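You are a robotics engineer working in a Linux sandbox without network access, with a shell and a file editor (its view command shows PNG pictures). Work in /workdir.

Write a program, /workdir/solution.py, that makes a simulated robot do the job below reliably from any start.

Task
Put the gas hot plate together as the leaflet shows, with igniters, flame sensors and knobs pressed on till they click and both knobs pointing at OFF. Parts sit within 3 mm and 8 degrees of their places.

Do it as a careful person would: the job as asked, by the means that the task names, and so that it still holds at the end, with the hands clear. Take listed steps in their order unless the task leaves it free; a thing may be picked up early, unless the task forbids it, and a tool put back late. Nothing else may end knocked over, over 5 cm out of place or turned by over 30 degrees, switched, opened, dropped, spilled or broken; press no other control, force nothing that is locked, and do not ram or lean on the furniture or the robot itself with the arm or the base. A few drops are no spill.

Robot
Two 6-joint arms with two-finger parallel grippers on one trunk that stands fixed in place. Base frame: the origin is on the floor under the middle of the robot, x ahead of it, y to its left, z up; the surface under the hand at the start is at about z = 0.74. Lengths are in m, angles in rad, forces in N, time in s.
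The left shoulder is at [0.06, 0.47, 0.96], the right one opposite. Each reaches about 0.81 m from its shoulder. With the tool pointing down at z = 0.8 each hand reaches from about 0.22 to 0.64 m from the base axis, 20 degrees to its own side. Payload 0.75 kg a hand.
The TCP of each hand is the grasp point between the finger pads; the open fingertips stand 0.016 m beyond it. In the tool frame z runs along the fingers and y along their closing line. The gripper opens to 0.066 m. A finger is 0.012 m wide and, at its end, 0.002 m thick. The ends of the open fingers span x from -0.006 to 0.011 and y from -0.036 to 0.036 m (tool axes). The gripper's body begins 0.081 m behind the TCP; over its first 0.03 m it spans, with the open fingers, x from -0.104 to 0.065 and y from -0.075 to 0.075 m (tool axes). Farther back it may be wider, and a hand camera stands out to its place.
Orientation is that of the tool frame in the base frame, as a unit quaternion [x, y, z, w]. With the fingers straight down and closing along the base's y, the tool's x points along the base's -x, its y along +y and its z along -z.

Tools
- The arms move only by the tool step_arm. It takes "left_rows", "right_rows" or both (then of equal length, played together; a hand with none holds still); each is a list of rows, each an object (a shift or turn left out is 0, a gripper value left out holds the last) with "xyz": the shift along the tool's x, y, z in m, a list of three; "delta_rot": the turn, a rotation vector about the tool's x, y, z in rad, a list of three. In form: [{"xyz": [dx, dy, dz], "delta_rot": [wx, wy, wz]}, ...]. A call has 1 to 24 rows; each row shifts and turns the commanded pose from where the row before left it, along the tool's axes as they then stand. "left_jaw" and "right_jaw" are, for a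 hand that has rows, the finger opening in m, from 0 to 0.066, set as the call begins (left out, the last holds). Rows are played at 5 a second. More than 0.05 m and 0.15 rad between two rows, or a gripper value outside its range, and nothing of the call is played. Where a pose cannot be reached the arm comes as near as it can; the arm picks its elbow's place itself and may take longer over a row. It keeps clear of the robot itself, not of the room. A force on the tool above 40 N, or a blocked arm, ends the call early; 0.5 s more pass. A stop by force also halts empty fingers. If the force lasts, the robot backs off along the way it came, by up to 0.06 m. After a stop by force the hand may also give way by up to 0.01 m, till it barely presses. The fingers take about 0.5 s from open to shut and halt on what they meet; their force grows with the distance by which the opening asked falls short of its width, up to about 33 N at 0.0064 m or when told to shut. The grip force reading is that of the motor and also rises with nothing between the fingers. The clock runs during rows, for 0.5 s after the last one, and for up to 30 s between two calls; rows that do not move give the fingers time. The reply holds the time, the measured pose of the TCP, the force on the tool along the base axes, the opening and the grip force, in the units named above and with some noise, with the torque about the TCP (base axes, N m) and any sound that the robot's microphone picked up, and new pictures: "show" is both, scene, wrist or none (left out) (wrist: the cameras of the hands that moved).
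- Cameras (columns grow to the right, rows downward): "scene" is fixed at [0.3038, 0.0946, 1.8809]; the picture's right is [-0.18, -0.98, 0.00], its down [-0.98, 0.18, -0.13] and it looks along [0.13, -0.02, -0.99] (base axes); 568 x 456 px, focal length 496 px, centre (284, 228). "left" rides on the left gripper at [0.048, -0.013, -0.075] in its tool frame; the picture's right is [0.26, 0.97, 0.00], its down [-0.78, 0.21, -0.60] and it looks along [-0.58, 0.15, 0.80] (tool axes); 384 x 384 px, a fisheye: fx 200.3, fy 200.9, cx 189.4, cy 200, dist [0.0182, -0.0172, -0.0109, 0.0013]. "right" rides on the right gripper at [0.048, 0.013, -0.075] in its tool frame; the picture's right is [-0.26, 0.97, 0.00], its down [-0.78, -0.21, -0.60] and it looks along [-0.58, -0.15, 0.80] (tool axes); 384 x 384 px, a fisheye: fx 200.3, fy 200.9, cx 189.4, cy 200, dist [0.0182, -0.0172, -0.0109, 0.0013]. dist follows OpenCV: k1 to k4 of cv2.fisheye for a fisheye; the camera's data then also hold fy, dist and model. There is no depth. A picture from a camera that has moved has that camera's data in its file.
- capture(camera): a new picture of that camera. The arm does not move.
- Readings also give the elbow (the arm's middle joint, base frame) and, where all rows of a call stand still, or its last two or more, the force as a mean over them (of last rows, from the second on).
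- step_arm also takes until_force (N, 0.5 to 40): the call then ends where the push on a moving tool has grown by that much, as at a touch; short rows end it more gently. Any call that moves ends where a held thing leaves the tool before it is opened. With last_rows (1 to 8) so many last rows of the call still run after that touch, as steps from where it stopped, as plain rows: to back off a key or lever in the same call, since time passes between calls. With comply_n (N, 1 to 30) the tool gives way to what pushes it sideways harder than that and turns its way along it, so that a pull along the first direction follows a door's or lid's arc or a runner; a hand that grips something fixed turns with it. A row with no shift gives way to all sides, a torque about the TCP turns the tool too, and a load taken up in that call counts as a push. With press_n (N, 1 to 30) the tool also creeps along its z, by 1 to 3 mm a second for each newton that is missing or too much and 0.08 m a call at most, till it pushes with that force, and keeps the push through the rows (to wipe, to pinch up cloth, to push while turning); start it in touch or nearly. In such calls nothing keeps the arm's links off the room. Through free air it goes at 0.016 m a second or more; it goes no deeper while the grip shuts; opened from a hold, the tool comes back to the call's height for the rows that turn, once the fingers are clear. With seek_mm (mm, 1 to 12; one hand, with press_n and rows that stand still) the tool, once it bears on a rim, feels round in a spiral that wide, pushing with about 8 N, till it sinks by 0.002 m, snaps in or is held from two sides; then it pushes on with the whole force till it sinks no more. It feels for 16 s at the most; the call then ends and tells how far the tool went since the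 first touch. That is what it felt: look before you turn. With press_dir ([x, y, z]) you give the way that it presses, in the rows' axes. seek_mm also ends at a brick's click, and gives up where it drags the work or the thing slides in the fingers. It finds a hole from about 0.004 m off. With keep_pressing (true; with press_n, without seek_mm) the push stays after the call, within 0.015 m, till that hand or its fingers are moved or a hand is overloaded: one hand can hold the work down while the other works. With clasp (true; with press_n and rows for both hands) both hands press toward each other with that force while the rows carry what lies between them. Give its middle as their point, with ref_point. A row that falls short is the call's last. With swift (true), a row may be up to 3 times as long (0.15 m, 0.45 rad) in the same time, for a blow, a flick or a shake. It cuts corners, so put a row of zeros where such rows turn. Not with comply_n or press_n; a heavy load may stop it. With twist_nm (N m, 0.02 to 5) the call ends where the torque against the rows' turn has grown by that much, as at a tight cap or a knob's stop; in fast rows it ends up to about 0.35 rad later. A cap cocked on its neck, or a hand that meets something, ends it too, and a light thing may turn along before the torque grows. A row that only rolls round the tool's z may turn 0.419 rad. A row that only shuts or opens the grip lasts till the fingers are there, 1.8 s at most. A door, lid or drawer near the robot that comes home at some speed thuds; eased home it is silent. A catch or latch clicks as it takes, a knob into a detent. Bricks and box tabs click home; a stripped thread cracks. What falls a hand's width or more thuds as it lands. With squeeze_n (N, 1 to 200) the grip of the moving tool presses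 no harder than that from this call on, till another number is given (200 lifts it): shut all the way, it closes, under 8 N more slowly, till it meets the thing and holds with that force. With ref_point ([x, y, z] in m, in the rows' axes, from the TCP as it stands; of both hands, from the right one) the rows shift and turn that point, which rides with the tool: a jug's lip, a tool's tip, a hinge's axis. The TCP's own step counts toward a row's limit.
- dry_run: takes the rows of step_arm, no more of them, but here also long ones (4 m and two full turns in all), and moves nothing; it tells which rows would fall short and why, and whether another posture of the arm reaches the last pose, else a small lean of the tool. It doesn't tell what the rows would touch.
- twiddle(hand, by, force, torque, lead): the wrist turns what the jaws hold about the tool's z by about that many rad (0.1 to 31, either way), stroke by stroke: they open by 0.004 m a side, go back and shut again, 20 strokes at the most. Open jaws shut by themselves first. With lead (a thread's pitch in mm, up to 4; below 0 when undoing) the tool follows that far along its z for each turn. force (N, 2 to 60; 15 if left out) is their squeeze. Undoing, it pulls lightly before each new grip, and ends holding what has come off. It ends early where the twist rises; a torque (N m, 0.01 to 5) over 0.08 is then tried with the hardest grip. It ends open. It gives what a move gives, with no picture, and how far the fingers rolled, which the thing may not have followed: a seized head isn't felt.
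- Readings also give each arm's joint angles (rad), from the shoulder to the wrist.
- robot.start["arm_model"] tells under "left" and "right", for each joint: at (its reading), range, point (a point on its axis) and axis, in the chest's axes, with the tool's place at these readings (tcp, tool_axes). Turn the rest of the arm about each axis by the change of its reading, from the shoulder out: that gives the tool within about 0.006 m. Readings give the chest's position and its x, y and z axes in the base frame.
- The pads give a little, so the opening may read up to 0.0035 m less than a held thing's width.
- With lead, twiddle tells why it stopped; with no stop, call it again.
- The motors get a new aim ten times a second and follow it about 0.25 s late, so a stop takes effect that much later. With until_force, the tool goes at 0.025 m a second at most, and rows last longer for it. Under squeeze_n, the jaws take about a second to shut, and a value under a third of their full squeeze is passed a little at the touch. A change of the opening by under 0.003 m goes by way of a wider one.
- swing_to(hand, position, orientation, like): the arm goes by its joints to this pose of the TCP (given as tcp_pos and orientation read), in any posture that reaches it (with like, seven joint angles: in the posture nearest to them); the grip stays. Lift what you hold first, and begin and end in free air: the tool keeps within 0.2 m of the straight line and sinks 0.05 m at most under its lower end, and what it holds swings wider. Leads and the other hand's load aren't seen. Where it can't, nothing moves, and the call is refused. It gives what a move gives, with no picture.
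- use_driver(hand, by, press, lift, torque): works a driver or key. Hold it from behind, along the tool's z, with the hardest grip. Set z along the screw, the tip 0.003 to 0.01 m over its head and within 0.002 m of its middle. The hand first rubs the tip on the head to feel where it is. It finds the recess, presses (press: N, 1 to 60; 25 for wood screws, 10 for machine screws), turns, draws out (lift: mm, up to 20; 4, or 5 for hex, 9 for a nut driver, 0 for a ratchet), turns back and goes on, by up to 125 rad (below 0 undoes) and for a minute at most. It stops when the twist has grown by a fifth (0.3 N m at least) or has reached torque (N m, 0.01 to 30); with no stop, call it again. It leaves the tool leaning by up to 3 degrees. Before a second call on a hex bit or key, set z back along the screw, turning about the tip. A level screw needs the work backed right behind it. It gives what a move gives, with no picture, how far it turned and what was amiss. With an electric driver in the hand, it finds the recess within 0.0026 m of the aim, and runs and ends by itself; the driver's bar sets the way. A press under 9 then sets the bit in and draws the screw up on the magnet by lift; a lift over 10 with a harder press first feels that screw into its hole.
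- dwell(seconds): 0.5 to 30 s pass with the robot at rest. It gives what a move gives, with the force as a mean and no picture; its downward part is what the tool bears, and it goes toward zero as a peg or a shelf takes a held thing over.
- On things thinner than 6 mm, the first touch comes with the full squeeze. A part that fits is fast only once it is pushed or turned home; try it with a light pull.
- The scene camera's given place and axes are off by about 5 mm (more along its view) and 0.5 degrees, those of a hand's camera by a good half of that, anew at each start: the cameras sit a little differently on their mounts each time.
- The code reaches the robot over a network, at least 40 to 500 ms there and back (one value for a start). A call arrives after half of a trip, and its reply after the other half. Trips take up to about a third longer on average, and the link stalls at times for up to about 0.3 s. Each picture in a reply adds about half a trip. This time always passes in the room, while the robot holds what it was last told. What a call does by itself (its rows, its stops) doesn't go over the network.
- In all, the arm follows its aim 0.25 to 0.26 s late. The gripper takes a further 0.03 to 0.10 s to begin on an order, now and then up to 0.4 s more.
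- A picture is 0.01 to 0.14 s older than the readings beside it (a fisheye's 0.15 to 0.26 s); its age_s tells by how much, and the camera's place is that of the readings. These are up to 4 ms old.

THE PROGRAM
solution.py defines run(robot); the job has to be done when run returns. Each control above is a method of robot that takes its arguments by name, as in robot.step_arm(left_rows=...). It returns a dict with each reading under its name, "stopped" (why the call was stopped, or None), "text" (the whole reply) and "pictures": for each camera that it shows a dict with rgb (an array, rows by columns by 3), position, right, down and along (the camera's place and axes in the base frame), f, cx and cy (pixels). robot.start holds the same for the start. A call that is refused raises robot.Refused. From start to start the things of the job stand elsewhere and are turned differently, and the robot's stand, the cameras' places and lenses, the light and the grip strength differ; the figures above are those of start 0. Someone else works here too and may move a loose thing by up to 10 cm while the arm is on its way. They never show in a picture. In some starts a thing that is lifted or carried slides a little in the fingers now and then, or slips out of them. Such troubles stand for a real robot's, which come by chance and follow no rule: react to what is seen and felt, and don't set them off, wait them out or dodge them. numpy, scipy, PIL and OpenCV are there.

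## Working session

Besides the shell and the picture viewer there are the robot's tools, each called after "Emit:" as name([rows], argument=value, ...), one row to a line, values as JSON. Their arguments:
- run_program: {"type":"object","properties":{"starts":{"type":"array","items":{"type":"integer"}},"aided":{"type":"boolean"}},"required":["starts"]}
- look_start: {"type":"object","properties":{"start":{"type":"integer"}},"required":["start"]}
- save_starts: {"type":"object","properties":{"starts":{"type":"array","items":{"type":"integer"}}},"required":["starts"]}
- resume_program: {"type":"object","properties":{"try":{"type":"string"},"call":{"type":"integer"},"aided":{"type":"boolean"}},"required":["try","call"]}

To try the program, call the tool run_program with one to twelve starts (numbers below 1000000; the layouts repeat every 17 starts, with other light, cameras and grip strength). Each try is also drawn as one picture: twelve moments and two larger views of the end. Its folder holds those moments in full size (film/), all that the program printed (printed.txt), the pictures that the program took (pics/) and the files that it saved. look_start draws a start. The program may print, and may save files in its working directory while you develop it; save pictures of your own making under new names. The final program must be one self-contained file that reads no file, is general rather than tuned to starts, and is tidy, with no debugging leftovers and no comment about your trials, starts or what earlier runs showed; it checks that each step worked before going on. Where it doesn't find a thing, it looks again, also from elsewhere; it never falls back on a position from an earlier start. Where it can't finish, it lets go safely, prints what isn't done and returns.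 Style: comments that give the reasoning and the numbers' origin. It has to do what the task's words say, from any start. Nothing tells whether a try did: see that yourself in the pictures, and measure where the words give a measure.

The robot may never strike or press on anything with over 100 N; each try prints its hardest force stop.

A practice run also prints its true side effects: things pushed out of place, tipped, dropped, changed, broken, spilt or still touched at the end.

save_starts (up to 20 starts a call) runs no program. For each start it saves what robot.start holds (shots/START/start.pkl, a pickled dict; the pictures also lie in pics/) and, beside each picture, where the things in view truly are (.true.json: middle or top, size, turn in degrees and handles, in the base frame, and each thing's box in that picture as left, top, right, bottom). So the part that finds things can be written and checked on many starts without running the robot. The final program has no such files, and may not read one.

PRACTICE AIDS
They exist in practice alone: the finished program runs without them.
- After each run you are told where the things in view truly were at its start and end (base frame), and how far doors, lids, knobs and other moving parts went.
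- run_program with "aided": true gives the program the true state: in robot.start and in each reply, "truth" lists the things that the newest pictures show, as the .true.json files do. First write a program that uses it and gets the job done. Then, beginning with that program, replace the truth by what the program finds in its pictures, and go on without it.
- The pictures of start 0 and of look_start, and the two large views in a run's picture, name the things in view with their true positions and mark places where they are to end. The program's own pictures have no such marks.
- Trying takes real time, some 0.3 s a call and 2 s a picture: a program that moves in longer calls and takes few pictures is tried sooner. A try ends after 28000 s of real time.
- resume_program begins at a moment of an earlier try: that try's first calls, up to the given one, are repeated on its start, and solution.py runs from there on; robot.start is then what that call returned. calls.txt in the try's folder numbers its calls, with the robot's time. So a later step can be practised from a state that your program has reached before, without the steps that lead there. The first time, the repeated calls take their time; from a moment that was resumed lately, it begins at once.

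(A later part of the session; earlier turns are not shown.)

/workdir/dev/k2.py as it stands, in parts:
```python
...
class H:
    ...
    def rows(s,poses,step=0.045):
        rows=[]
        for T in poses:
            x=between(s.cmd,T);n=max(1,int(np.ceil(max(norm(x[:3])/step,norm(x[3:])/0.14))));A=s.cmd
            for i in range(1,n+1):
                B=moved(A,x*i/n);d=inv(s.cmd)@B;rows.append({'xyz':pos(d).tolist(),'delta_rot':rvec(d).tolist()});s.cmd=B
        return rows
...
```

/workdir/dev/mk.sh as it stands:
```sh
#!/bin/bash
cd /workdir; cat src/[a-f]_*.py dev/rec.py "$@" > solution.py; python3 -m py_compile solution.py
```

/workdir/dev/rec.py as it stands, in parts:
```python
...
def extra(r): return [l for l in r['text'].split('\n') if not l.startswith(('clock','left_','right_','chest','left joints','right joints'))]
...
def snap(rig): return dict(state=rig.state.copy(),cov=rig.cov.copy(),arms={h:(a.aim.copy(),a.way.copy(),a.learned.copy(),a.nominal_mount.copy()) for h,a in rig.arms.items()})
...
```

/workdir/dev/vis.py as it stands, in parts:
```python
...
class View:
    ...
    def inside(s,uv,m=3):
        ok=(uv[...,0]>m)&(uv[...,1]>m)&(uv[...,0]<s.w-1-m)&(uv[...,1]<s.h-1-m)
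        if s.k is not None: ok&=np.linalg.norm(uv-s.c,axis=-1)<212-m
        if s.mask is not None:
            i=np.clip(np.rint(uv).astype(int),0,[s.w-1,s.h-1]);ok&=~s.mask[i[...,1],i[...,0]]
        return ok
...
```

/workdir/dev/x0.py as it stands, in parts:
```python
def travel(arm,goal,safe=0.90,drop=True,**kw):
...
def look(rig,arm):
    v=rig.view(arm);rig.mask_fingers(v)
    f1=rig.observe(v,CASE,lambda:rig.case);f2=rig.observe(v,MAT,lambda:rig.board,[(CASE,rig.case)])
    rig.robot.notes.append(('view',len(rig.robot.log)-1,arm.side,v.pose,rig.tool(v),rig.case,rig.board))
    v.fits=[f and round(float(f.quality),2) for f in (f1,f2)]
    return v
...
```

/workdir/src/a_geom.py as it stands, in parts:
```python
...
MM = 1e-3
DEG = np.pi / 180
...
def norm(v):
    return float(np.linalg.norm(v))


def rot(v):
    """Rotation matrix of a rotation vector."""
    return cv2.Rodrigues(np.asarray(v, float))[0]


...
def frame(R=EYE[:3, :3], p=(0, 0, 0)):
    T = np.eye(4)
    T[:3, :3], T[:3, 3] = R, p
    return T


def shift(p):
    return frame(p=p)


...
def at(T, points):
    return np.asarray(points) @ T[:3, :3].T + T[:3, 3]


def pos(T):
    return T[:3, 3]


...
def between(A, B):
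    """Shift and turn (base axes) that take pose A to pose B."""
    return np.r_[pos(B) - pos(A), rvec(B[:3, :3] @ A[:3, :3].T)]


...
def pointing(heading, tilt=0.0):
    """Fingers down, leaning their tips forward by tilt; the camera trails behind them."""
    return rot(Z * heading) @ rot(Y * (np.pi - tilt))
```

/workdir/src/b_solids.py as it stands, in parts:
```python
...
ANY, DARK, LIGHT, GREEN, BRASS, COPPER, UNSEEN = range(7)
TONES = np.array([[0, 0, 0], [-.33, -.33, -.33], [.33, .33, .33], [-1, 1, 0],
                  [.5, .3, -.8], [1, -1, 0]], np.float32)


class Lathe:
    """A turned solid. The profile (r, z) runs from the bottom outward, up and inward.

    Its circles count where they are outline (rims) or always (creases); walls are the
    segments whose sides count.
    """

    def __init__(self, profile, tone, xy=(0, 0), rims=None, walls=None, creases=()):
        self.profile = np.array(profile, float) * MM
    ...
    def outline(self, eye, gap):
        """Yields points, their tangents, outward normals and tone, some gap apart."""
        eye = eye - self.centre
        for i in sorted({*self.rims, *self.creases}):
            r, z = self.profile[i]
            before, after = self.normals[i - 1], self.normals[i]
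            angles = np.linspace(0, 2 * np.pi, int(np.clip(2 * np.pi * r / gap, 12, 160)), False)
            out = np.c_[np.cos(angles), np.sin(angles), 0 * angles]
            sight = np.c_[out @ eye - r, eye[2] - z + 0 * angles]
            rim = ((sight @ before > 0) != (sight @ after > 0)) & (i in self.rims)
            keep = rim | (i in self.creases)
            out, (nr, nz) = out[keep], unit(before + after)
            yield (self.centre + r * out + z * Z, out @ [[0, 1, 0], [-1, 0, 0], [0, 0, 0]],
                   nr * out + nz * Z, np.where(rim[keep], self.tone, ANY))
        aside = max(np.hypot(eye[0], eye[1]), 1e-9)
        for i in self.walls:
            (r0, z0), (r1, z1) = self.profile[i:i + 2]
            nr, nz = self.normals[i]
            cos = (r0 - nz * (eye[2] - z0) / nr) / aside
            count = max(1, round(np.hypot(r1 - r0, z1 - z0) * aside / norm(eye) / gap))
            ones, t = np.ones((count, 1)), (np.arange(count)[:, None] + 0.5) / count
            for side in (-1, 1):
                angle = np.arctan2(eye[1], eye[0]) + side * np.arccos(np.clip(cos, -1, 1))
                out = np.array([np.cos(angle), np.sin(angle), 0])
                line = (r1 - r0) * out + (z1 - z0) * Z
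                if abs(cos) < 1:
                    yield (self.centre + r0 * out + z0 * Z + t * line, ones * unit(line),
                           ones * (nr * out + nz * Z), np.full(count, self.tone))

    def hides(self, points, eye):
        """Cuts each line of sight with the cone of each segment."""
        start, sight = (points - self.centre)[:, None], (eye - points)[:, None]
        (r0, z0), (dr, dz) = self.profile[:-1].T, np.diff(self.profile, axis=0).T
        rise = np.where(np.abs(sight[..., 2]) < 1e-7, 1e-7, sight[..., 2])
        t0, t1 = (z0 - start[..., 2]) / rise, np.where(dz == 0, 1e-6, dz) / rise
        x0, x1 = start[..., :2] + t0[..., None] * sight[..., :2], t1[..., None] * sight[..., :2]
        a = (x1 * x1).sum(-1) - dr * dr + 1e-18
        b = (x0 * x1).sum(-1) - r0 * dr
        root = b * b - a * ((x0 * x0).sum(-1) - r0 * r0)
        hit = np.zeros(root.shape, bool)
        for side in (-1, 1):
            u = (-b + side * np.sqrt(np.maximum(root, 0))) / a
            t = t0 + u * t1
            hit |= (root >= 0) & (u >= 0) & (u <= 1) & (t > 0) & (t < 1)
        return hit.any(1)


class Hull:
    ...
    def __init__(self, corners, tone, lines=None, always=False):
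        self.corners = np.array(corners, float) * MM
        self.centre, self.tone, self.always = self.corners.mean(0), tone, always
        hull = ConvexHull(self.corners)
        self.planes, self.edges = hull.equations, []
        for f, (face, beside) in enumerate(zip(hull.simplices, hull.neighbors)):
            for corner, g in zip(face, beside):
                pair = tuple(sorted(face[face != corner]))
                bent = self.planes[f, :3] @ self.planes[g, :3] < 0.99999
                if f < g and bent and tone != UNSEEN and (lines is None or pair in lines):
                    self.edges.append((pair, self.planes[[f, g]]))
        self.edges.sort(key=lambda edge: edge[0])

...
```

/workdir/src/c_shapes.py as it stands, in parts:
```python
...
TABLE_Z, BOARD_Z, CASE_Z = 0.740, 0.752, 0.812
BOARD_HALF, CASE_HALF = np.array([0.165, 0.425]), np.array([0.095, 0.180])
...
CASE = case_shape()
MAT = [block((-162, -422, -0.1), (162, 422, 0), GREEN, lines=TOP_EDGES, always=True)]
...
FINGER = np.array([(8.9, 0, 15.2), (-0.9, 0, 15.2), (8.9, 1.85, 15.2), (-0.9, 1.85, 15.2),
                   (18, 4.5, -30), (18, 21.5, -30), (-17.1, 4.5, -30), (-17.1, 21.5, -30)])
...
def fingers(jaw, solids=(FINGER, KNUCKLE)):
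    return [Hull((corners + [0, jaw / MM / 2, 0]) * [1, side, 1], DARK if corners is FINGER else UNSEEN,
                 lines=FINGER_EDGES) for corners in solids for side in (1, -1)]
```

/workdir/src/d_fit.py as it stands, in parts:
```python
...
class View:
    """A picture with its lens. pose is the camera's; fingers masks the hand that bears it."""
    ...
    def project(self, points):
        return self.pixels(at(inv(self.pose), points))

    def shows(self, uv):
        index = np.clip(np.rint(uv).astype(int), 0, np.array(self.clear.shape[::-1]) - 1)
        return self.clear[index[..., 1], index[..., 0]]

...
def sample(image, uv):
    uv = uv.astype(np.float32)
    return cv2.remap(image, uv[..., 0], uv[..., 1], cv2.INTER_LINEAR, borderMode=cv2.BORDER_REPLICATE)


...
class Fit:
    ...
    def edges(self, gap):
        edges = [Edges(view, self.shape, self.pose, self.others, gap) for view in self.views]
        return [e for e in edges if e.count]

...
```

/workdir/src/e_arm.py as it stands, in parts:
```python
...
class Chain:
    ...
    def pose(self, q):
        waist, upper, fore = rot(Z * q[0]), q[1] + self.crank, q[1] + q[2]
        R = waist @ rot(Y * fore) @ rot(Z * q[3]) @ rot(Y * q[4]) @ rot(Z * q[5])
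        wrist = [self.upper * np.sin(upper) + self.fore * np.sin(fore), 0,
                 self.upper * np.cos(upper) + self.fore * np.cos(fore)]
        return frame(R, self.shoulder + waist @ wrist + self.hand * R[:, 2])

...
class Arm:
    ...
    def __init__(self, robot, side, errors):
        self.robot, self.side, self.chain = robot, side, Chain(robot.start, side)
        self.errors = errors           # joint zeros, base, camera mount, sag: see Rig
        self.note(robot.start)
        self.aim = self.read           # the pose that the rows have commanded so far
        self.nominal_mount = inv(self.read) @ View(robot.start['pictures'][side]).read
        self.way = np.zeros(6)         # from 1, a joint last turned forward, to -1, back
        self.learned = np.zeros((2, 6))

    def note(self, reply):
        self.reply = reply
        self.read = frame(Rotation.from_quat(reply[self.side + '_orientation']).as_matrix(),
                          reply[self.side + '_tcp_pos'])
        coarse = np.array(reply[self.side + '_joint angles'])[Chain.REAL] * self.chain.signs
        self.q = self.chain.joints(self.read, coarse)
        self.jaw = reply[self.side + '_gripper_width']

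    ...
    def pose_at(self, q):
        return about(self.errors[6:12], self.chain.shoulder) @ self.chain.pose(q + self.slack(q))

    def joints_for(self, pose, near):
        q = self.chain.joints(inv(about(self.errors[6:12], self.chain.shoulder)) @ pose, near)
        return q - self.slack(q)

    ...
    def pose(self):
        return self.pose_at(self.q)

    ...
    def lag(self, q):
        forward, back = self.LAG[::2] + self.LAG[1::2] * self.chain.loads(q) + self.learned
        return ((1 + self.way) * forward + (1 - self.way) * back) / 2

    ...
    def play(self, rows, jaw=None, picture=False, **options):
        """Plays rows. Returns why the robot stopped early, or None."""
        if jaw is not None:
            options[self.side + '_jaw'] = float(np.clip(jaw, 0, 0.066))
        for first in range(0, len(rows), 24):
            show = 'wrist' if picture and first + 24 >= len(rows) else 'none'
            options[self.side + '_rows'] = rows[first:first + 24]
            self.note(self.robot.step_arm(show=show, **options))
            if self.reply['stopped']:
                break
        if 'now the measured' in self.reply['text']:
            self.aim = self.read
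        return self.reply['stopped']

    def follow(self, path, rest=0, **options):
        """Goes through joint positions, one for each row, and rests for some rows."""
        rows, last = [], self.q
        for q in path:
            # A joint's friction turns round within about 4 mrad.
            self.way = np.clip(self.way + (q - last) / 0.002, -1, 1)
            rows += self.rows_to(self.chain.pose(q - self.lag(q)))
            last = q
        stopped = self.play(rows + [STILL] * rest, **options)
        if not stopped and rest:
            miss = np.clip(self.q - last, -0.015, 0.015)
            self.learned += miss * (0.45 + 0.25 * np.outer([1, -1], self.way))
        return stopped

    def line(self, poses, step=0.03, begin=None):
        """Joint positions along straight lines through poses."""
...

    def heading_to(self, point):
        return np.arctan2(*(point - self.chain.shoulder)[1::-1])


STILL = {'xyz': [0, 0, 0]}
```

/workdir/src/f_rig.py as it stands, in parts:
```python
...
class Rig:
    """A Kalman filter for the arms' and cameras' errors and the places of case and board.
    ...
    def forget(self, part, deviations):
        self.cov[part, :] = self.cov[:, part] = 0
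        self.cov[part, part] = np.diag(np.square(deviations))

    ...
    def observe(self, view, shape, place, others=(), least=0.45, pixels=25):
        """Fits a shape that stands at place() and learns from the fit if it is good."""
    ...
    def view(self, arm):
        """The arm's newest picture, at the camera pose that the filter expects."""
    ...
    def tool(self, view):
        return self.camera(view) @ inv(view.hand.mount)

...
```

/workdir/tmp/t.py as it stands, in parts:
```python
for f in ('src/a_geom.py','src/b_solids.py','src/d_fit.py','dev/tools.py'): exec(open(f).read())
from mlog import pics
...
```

View /workdir/tmp/m.png

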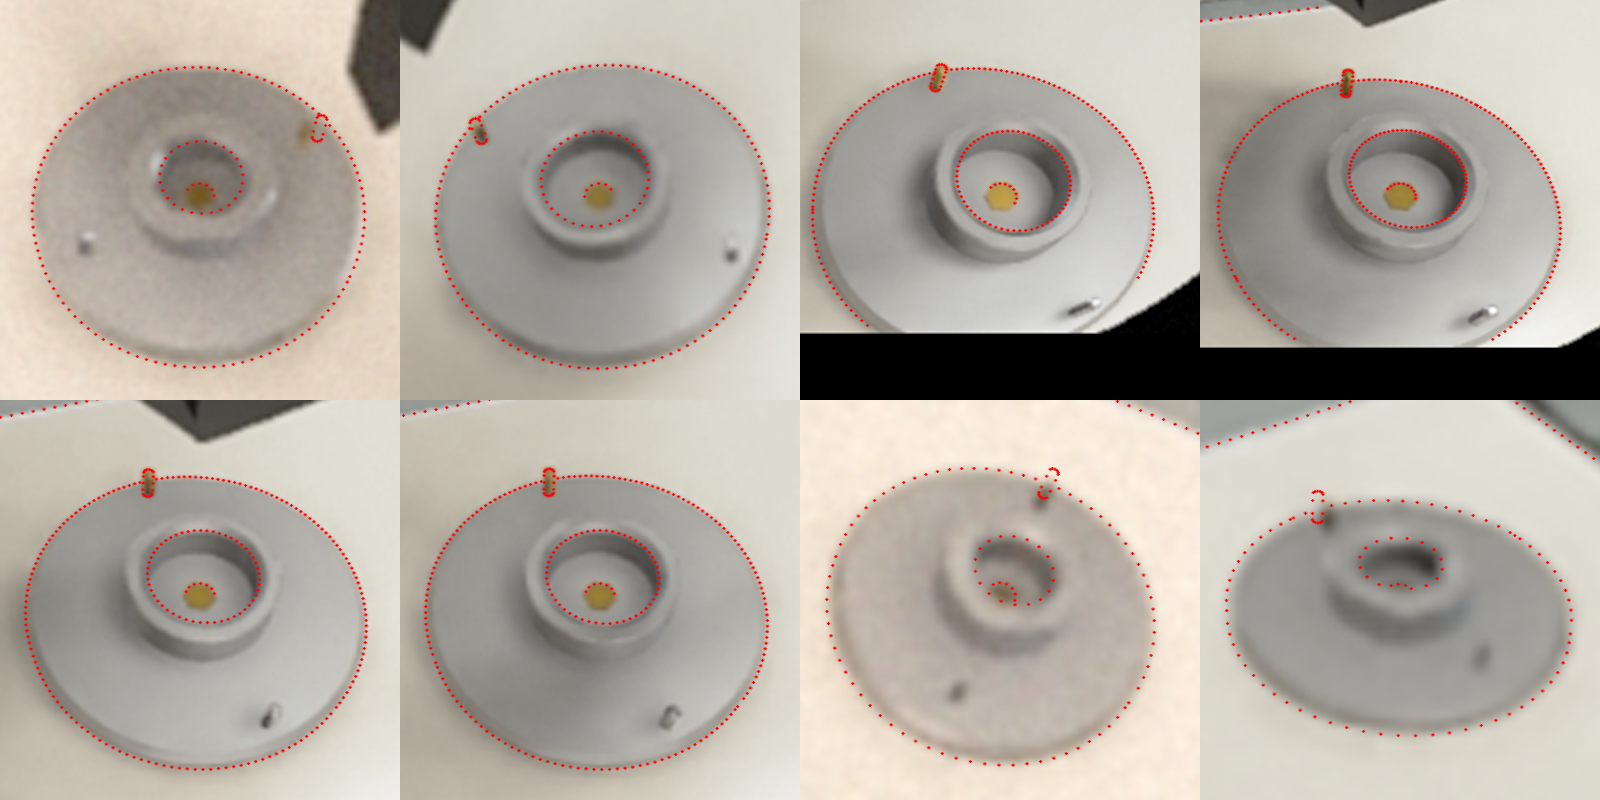

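```bash
cd /workdir && python3 - <<'EOF'
import re
p='src/b_solids.py';s=open(p).read()
s=s.replace('''    def hides(self, points, eye):
        """Cuts each line''','''    def dots(self):
        """Points on the surface, for keeping clear of it."""
        circles = np.vstack([strung(a, b) for a, b in zip(self.profile, self.profile[1:])])
        return self.centre + np.array([(r * np.cos(angle), r * np.sin(angle), z) for r, z in circles
                                       for angle in evenly(6 + int(2 * np.pi * r / DOT_GAP))])

    def hides(self, points, eye):
        """Cuts each line''')
s=s.replace("angles = np.linspace(0, 2 * np.pi, int(np.clip(2 * np.pi * r / gap, 12, 160)), False)","angles = evenly(int(np.clip(2 * np.pi * r / gap, 12, 160)))")
s=s.replace('''class Lathe:''','''DOT_GAP = 5 * MM    # half a fingertip's width


def evenly(count):
    return np.linspace(0, 2 * np.pi, count, endpoint=False)


def strung(a, b):
    return np.linspace(a, b, 2 + int(norm(b - a) / DOT_GAP))


class Lathe:''').replace("np.float32)\n\n\nDOT_GAP","np.float32)\nDOT_GAP")
s=s.replace('''        self.planes, self.edges = hull.equations, []
''','''        self.planes, self.edges, self.pairs = hull.equations, [], []
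''').replace('''                if f < g and bent and tone != UNSEEN and (lines is None or pair in lines):
                    self.edges.append((pair, self.planes[[f, g]]))
''','''                if f < g and bent:
                    self.pairs.append(list(pair))
                    if tone != UNSEEN and (lines is None or pair in lines):
                        self.edges.append((pair, self.planes[[f, g]]))
''').replace('''    def hides(self, points, eye):
        height''','''    def dots(self):
        return np.vstack([strung(*self.corners[pair]) for pair in self.pairs])

    def distance(self, points):
        """How near the nearest point comes, at the least; below zero inside."""
        return (points @ self.planes[:, :3].T + self.planes[:, 3]).max(1).min(initial=1.0)

    def hides(self, points, eye):
        height''')
open(p,'w').write(s)

p='src/e_arm.py';s=open(p).read()
s=s.replace('''            self.note(self.robot.step_arm(show=show, **options))
            if self.reply['stopped']:
                break
        if 'now the measured' in self.reply['text']:
            self.aim = self.read
        return self.reply['stopped']
''','''            self.note(self.robot.step_arm(show=show, **options))
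            if self.reply['stopped'] or 'out of reach' in self.reply['text']:
                # The rows no longer tell where the command stands; it is near the reading.
                self.aim, self.adrift = self.read, True
                return False
        return True

    def swing(self, q):
        """Goes to these joints in free air. Unlike rows, this sets the command outright."""
        aim = self.chain.pose(q - self.lag(q))
        like = np.insert(q * self.chain.signs, 2, 0).tolist()
        try:
            self.note(self.robot.swing_to(hand=self.side, position=pos(aim).tolist(), like=like,
                                          orientation=Rotation.from_matrix(aim[:3, :3]).as_quat().tolist()))
        except self.robot.Refused:
            return
        self.adrift = bool(self.reply['stopped'])
        self.aim = self.read if self.adrift else aim
''').replace('"""Plays rows. Returns why the robot stopped early, or None."""','"""Plays rows and tells whether all of them ran."""')
s=s.replace('''        stopped = self.play(rows + [STILL] * rest, **options)
        if not stopped and rest:
            miss = np.clip(self.q - last, -0.015, 0.015)
            self.learned += miss * (0.45 + 0.25 * np.outer([1, -1], self.way))
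        return stopped
''','''        done = self.play(rows + [STILL] * rest, **options)
        if done and rest:
            miss = np.clip(self.q - last, -0.015, 0.015)
            self.learned += miss * (0.45 + 0.25 * np.outer([1, -1], self.way))
        return done
''')
s=s.replace('''        self.aim = self.read           # the pose that the rows have commanded so far
''','''        self.aim = self.read           # the pose that the rows have commanded so far
        self.adrift = True             # whether that is known only roughly
''')
s=s.replace('''    def heading_to(self, point):''','''    def travel(self, goal, level, **options):
        """Up to a level, across by the joints without sinking under it, and down to the goal."""
        def raised(pose):
            return shift(Z * max(0, level - pose[2, 3])) @ pose

        path = self.line([raised(self.pose)], 0.04)
        if self.adrift:
            self.follow(path)
            self.swing(path[-1])
            path = [self.q]
        first, last = path[-1], self.joints_for(raised(goal), np.zeros(6))
        count = int(np.abs((last - first) * [1, 1, 1, 0.7, 0.7, 0.7]).max() / 0.08) + 1
        for q in np.linspace(first, last, count + 1)[1:-1]:
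            path.append(self.joints_for(raised(self.pose_at(q)), q))
        return self.follow(path + [last] + self.line([goal], 0.02, last), **options)

    def heading_to(self, point):''')
open(p,'w').write(s)
EOF
cat > dev/x3.py <<'EOF'
def rectified(view, points):
    uv = view.project(points)
    return np.log(sample(view.rgb.astype(np.float32), uv) + 8), view.shows(uv)
def grid(low, high, pitch, z=0.0):
    x, y = np.meshgrid(np.arange(low[0], high[0], pitch), np.arange(low[1], high[1], pitch), indexing='ij')
    return np.dstack([x, y, np.full_like(x, z)])
def find_rectangle(view, z, half, tone, around, reach):
    pitch = 4 * MM
    points = grid(around - 0.7, around + 0.7, pitch, z)
    image, seen = rectified(view, points)
    image = image @ TONES[tone]
    image = np.clip(image - np.median(image[seen]), *np.percentile(image[seen] - np.median(image[seen]), (50, 96))) * seen
    near = np.abs(points[..., :2] - around).max(-1) < reach
    offsets, best = grid([-0.48] * 2, [0.481] * 2, pitch), (-np.inf,)
    for yaw in np.arange(-30, 31, 2) * DEG:
        beyond = (np.abs(offsets @ rot(Z * yaw))[..., :2] - half).max(-1)
        inner, outer = (-0.03 < beyond) & (beyond < 0), (0 < beyond) & (beyond < 0.03)
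        score = np.where(near, cv2.filter2D(image, -1, inner / inner.sum() - outer / outer.sum()), -1)
        best = max(best, (score.max(), *points.reshape(-1, 3)[score.argmax(), :2], yaw))
    return best
def park_pose(arm):
    sg=np.sign(arm.chain.shoulder[1]);return frame(pointing(sg*0.35),arm.chain.shoulder*[1,1,0]+[0.21,sg*0.08,1.03])
def shot(rig,arm,p,ro,tilt):
    p=np.array(p);d=(p-arm.chain.shoulder)*[1,1,0];p-=d*max(0,1-(0.555+0.19*np.sin(tilt))/norm(d))
    G=frame(pointing(arm.heading_to(p)+ro,tilt),p);ok=arm.travel(G,0.93,rest=2,picture=True)
    print('miss',between(G,arm.pose)[:3]*1e3,ok,arm.q)
    return arm.reply
def main(robot):
    rig=Rig(robot);L,R=rig.arms.values()
    for A in (L,R): A.swing(A.joints_for(park_pose(A),np.zeros(6)));print(A.adrift,between(park_pose(A),A.pose)*1e3,extra(A.reply))
    v=View(robot.capture(camera='scene')['pictures']['scene'])
    b=find_rectangle(v,BOARD_Z,BOARD_HALF,GREEN,np.array([0.5,0]),0.25);c=find_rectangle(v,CASE_Z,CASE_HALF,LIGHT,np.array(b[1:3]),0.16);print(np.array(b),np.array(c))
    rig.state[rig.BOARD]=b[1:];rig.state[rig.CASE]=c[1:]
    rig.forget(rig.CASE,[.008,.008,.03]);rig.forget(rig.BOARD,[.008,.008,.03])
    print([f and f.quality for f in (rig.observe(v,CASE,lambda:rig.case),rig.observe(v,MAT,lambda:rig.board,[(CASE,rig.case)]))])
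    for A,sg in ((R,-1),(L,1)):
        shots=[shot(rig,A,at(rig.board,[x,sg*y,0.178]),sg*ro*DEG,t*DEG) for x,y,ro,t in ((0.02,.11,0,8),(-.09,.02,25,5),(-.11,.19,-25,0),(-.10,.38,-20,0),(.09,.39,-10,0),(.06,.25,30,6))]
        v=rig.view(A);v.rgb=np.mean([r['pictures'][A.side]['rgb'] for r in shots],0)
        f=rig.observe(v,fingers(v.jaw,(FINGER,)),lambda:rig.tool(v));print('fingers',f and f.quality)
        for r in shots: A.note(r);print(look(rig,A).fits,end=' ')
        print(A.errors*1e3)
        if robot.start['truth'] and sg<0:
            for x,y,z,t,ro in ((0,-.10,.06,28,0),(-.02,-.10,.05,35,-25)):
                p=at(rig.case,[x,y,z]);A.travel(frame(pointing(A.heading_to(p)+ro*DEG,t*DEG),p),0.9,rest=2,picture=True);print(look(rig,A).fits,A.q)
        A.travel(park_pose(A),0.95)
    print(rig.state[rig.CASE]*1e3,rig.state[rig.BOARD]*1e3,[t['centre'] for t in robot.start['truth'] if 'hot' in t['name']])
    robot.notes.append(('snap',len(robot.log),snap(rig)))
EOF
dev/mk.sh dev/x0.py dev/x3.py
```

```text
(no output)
```

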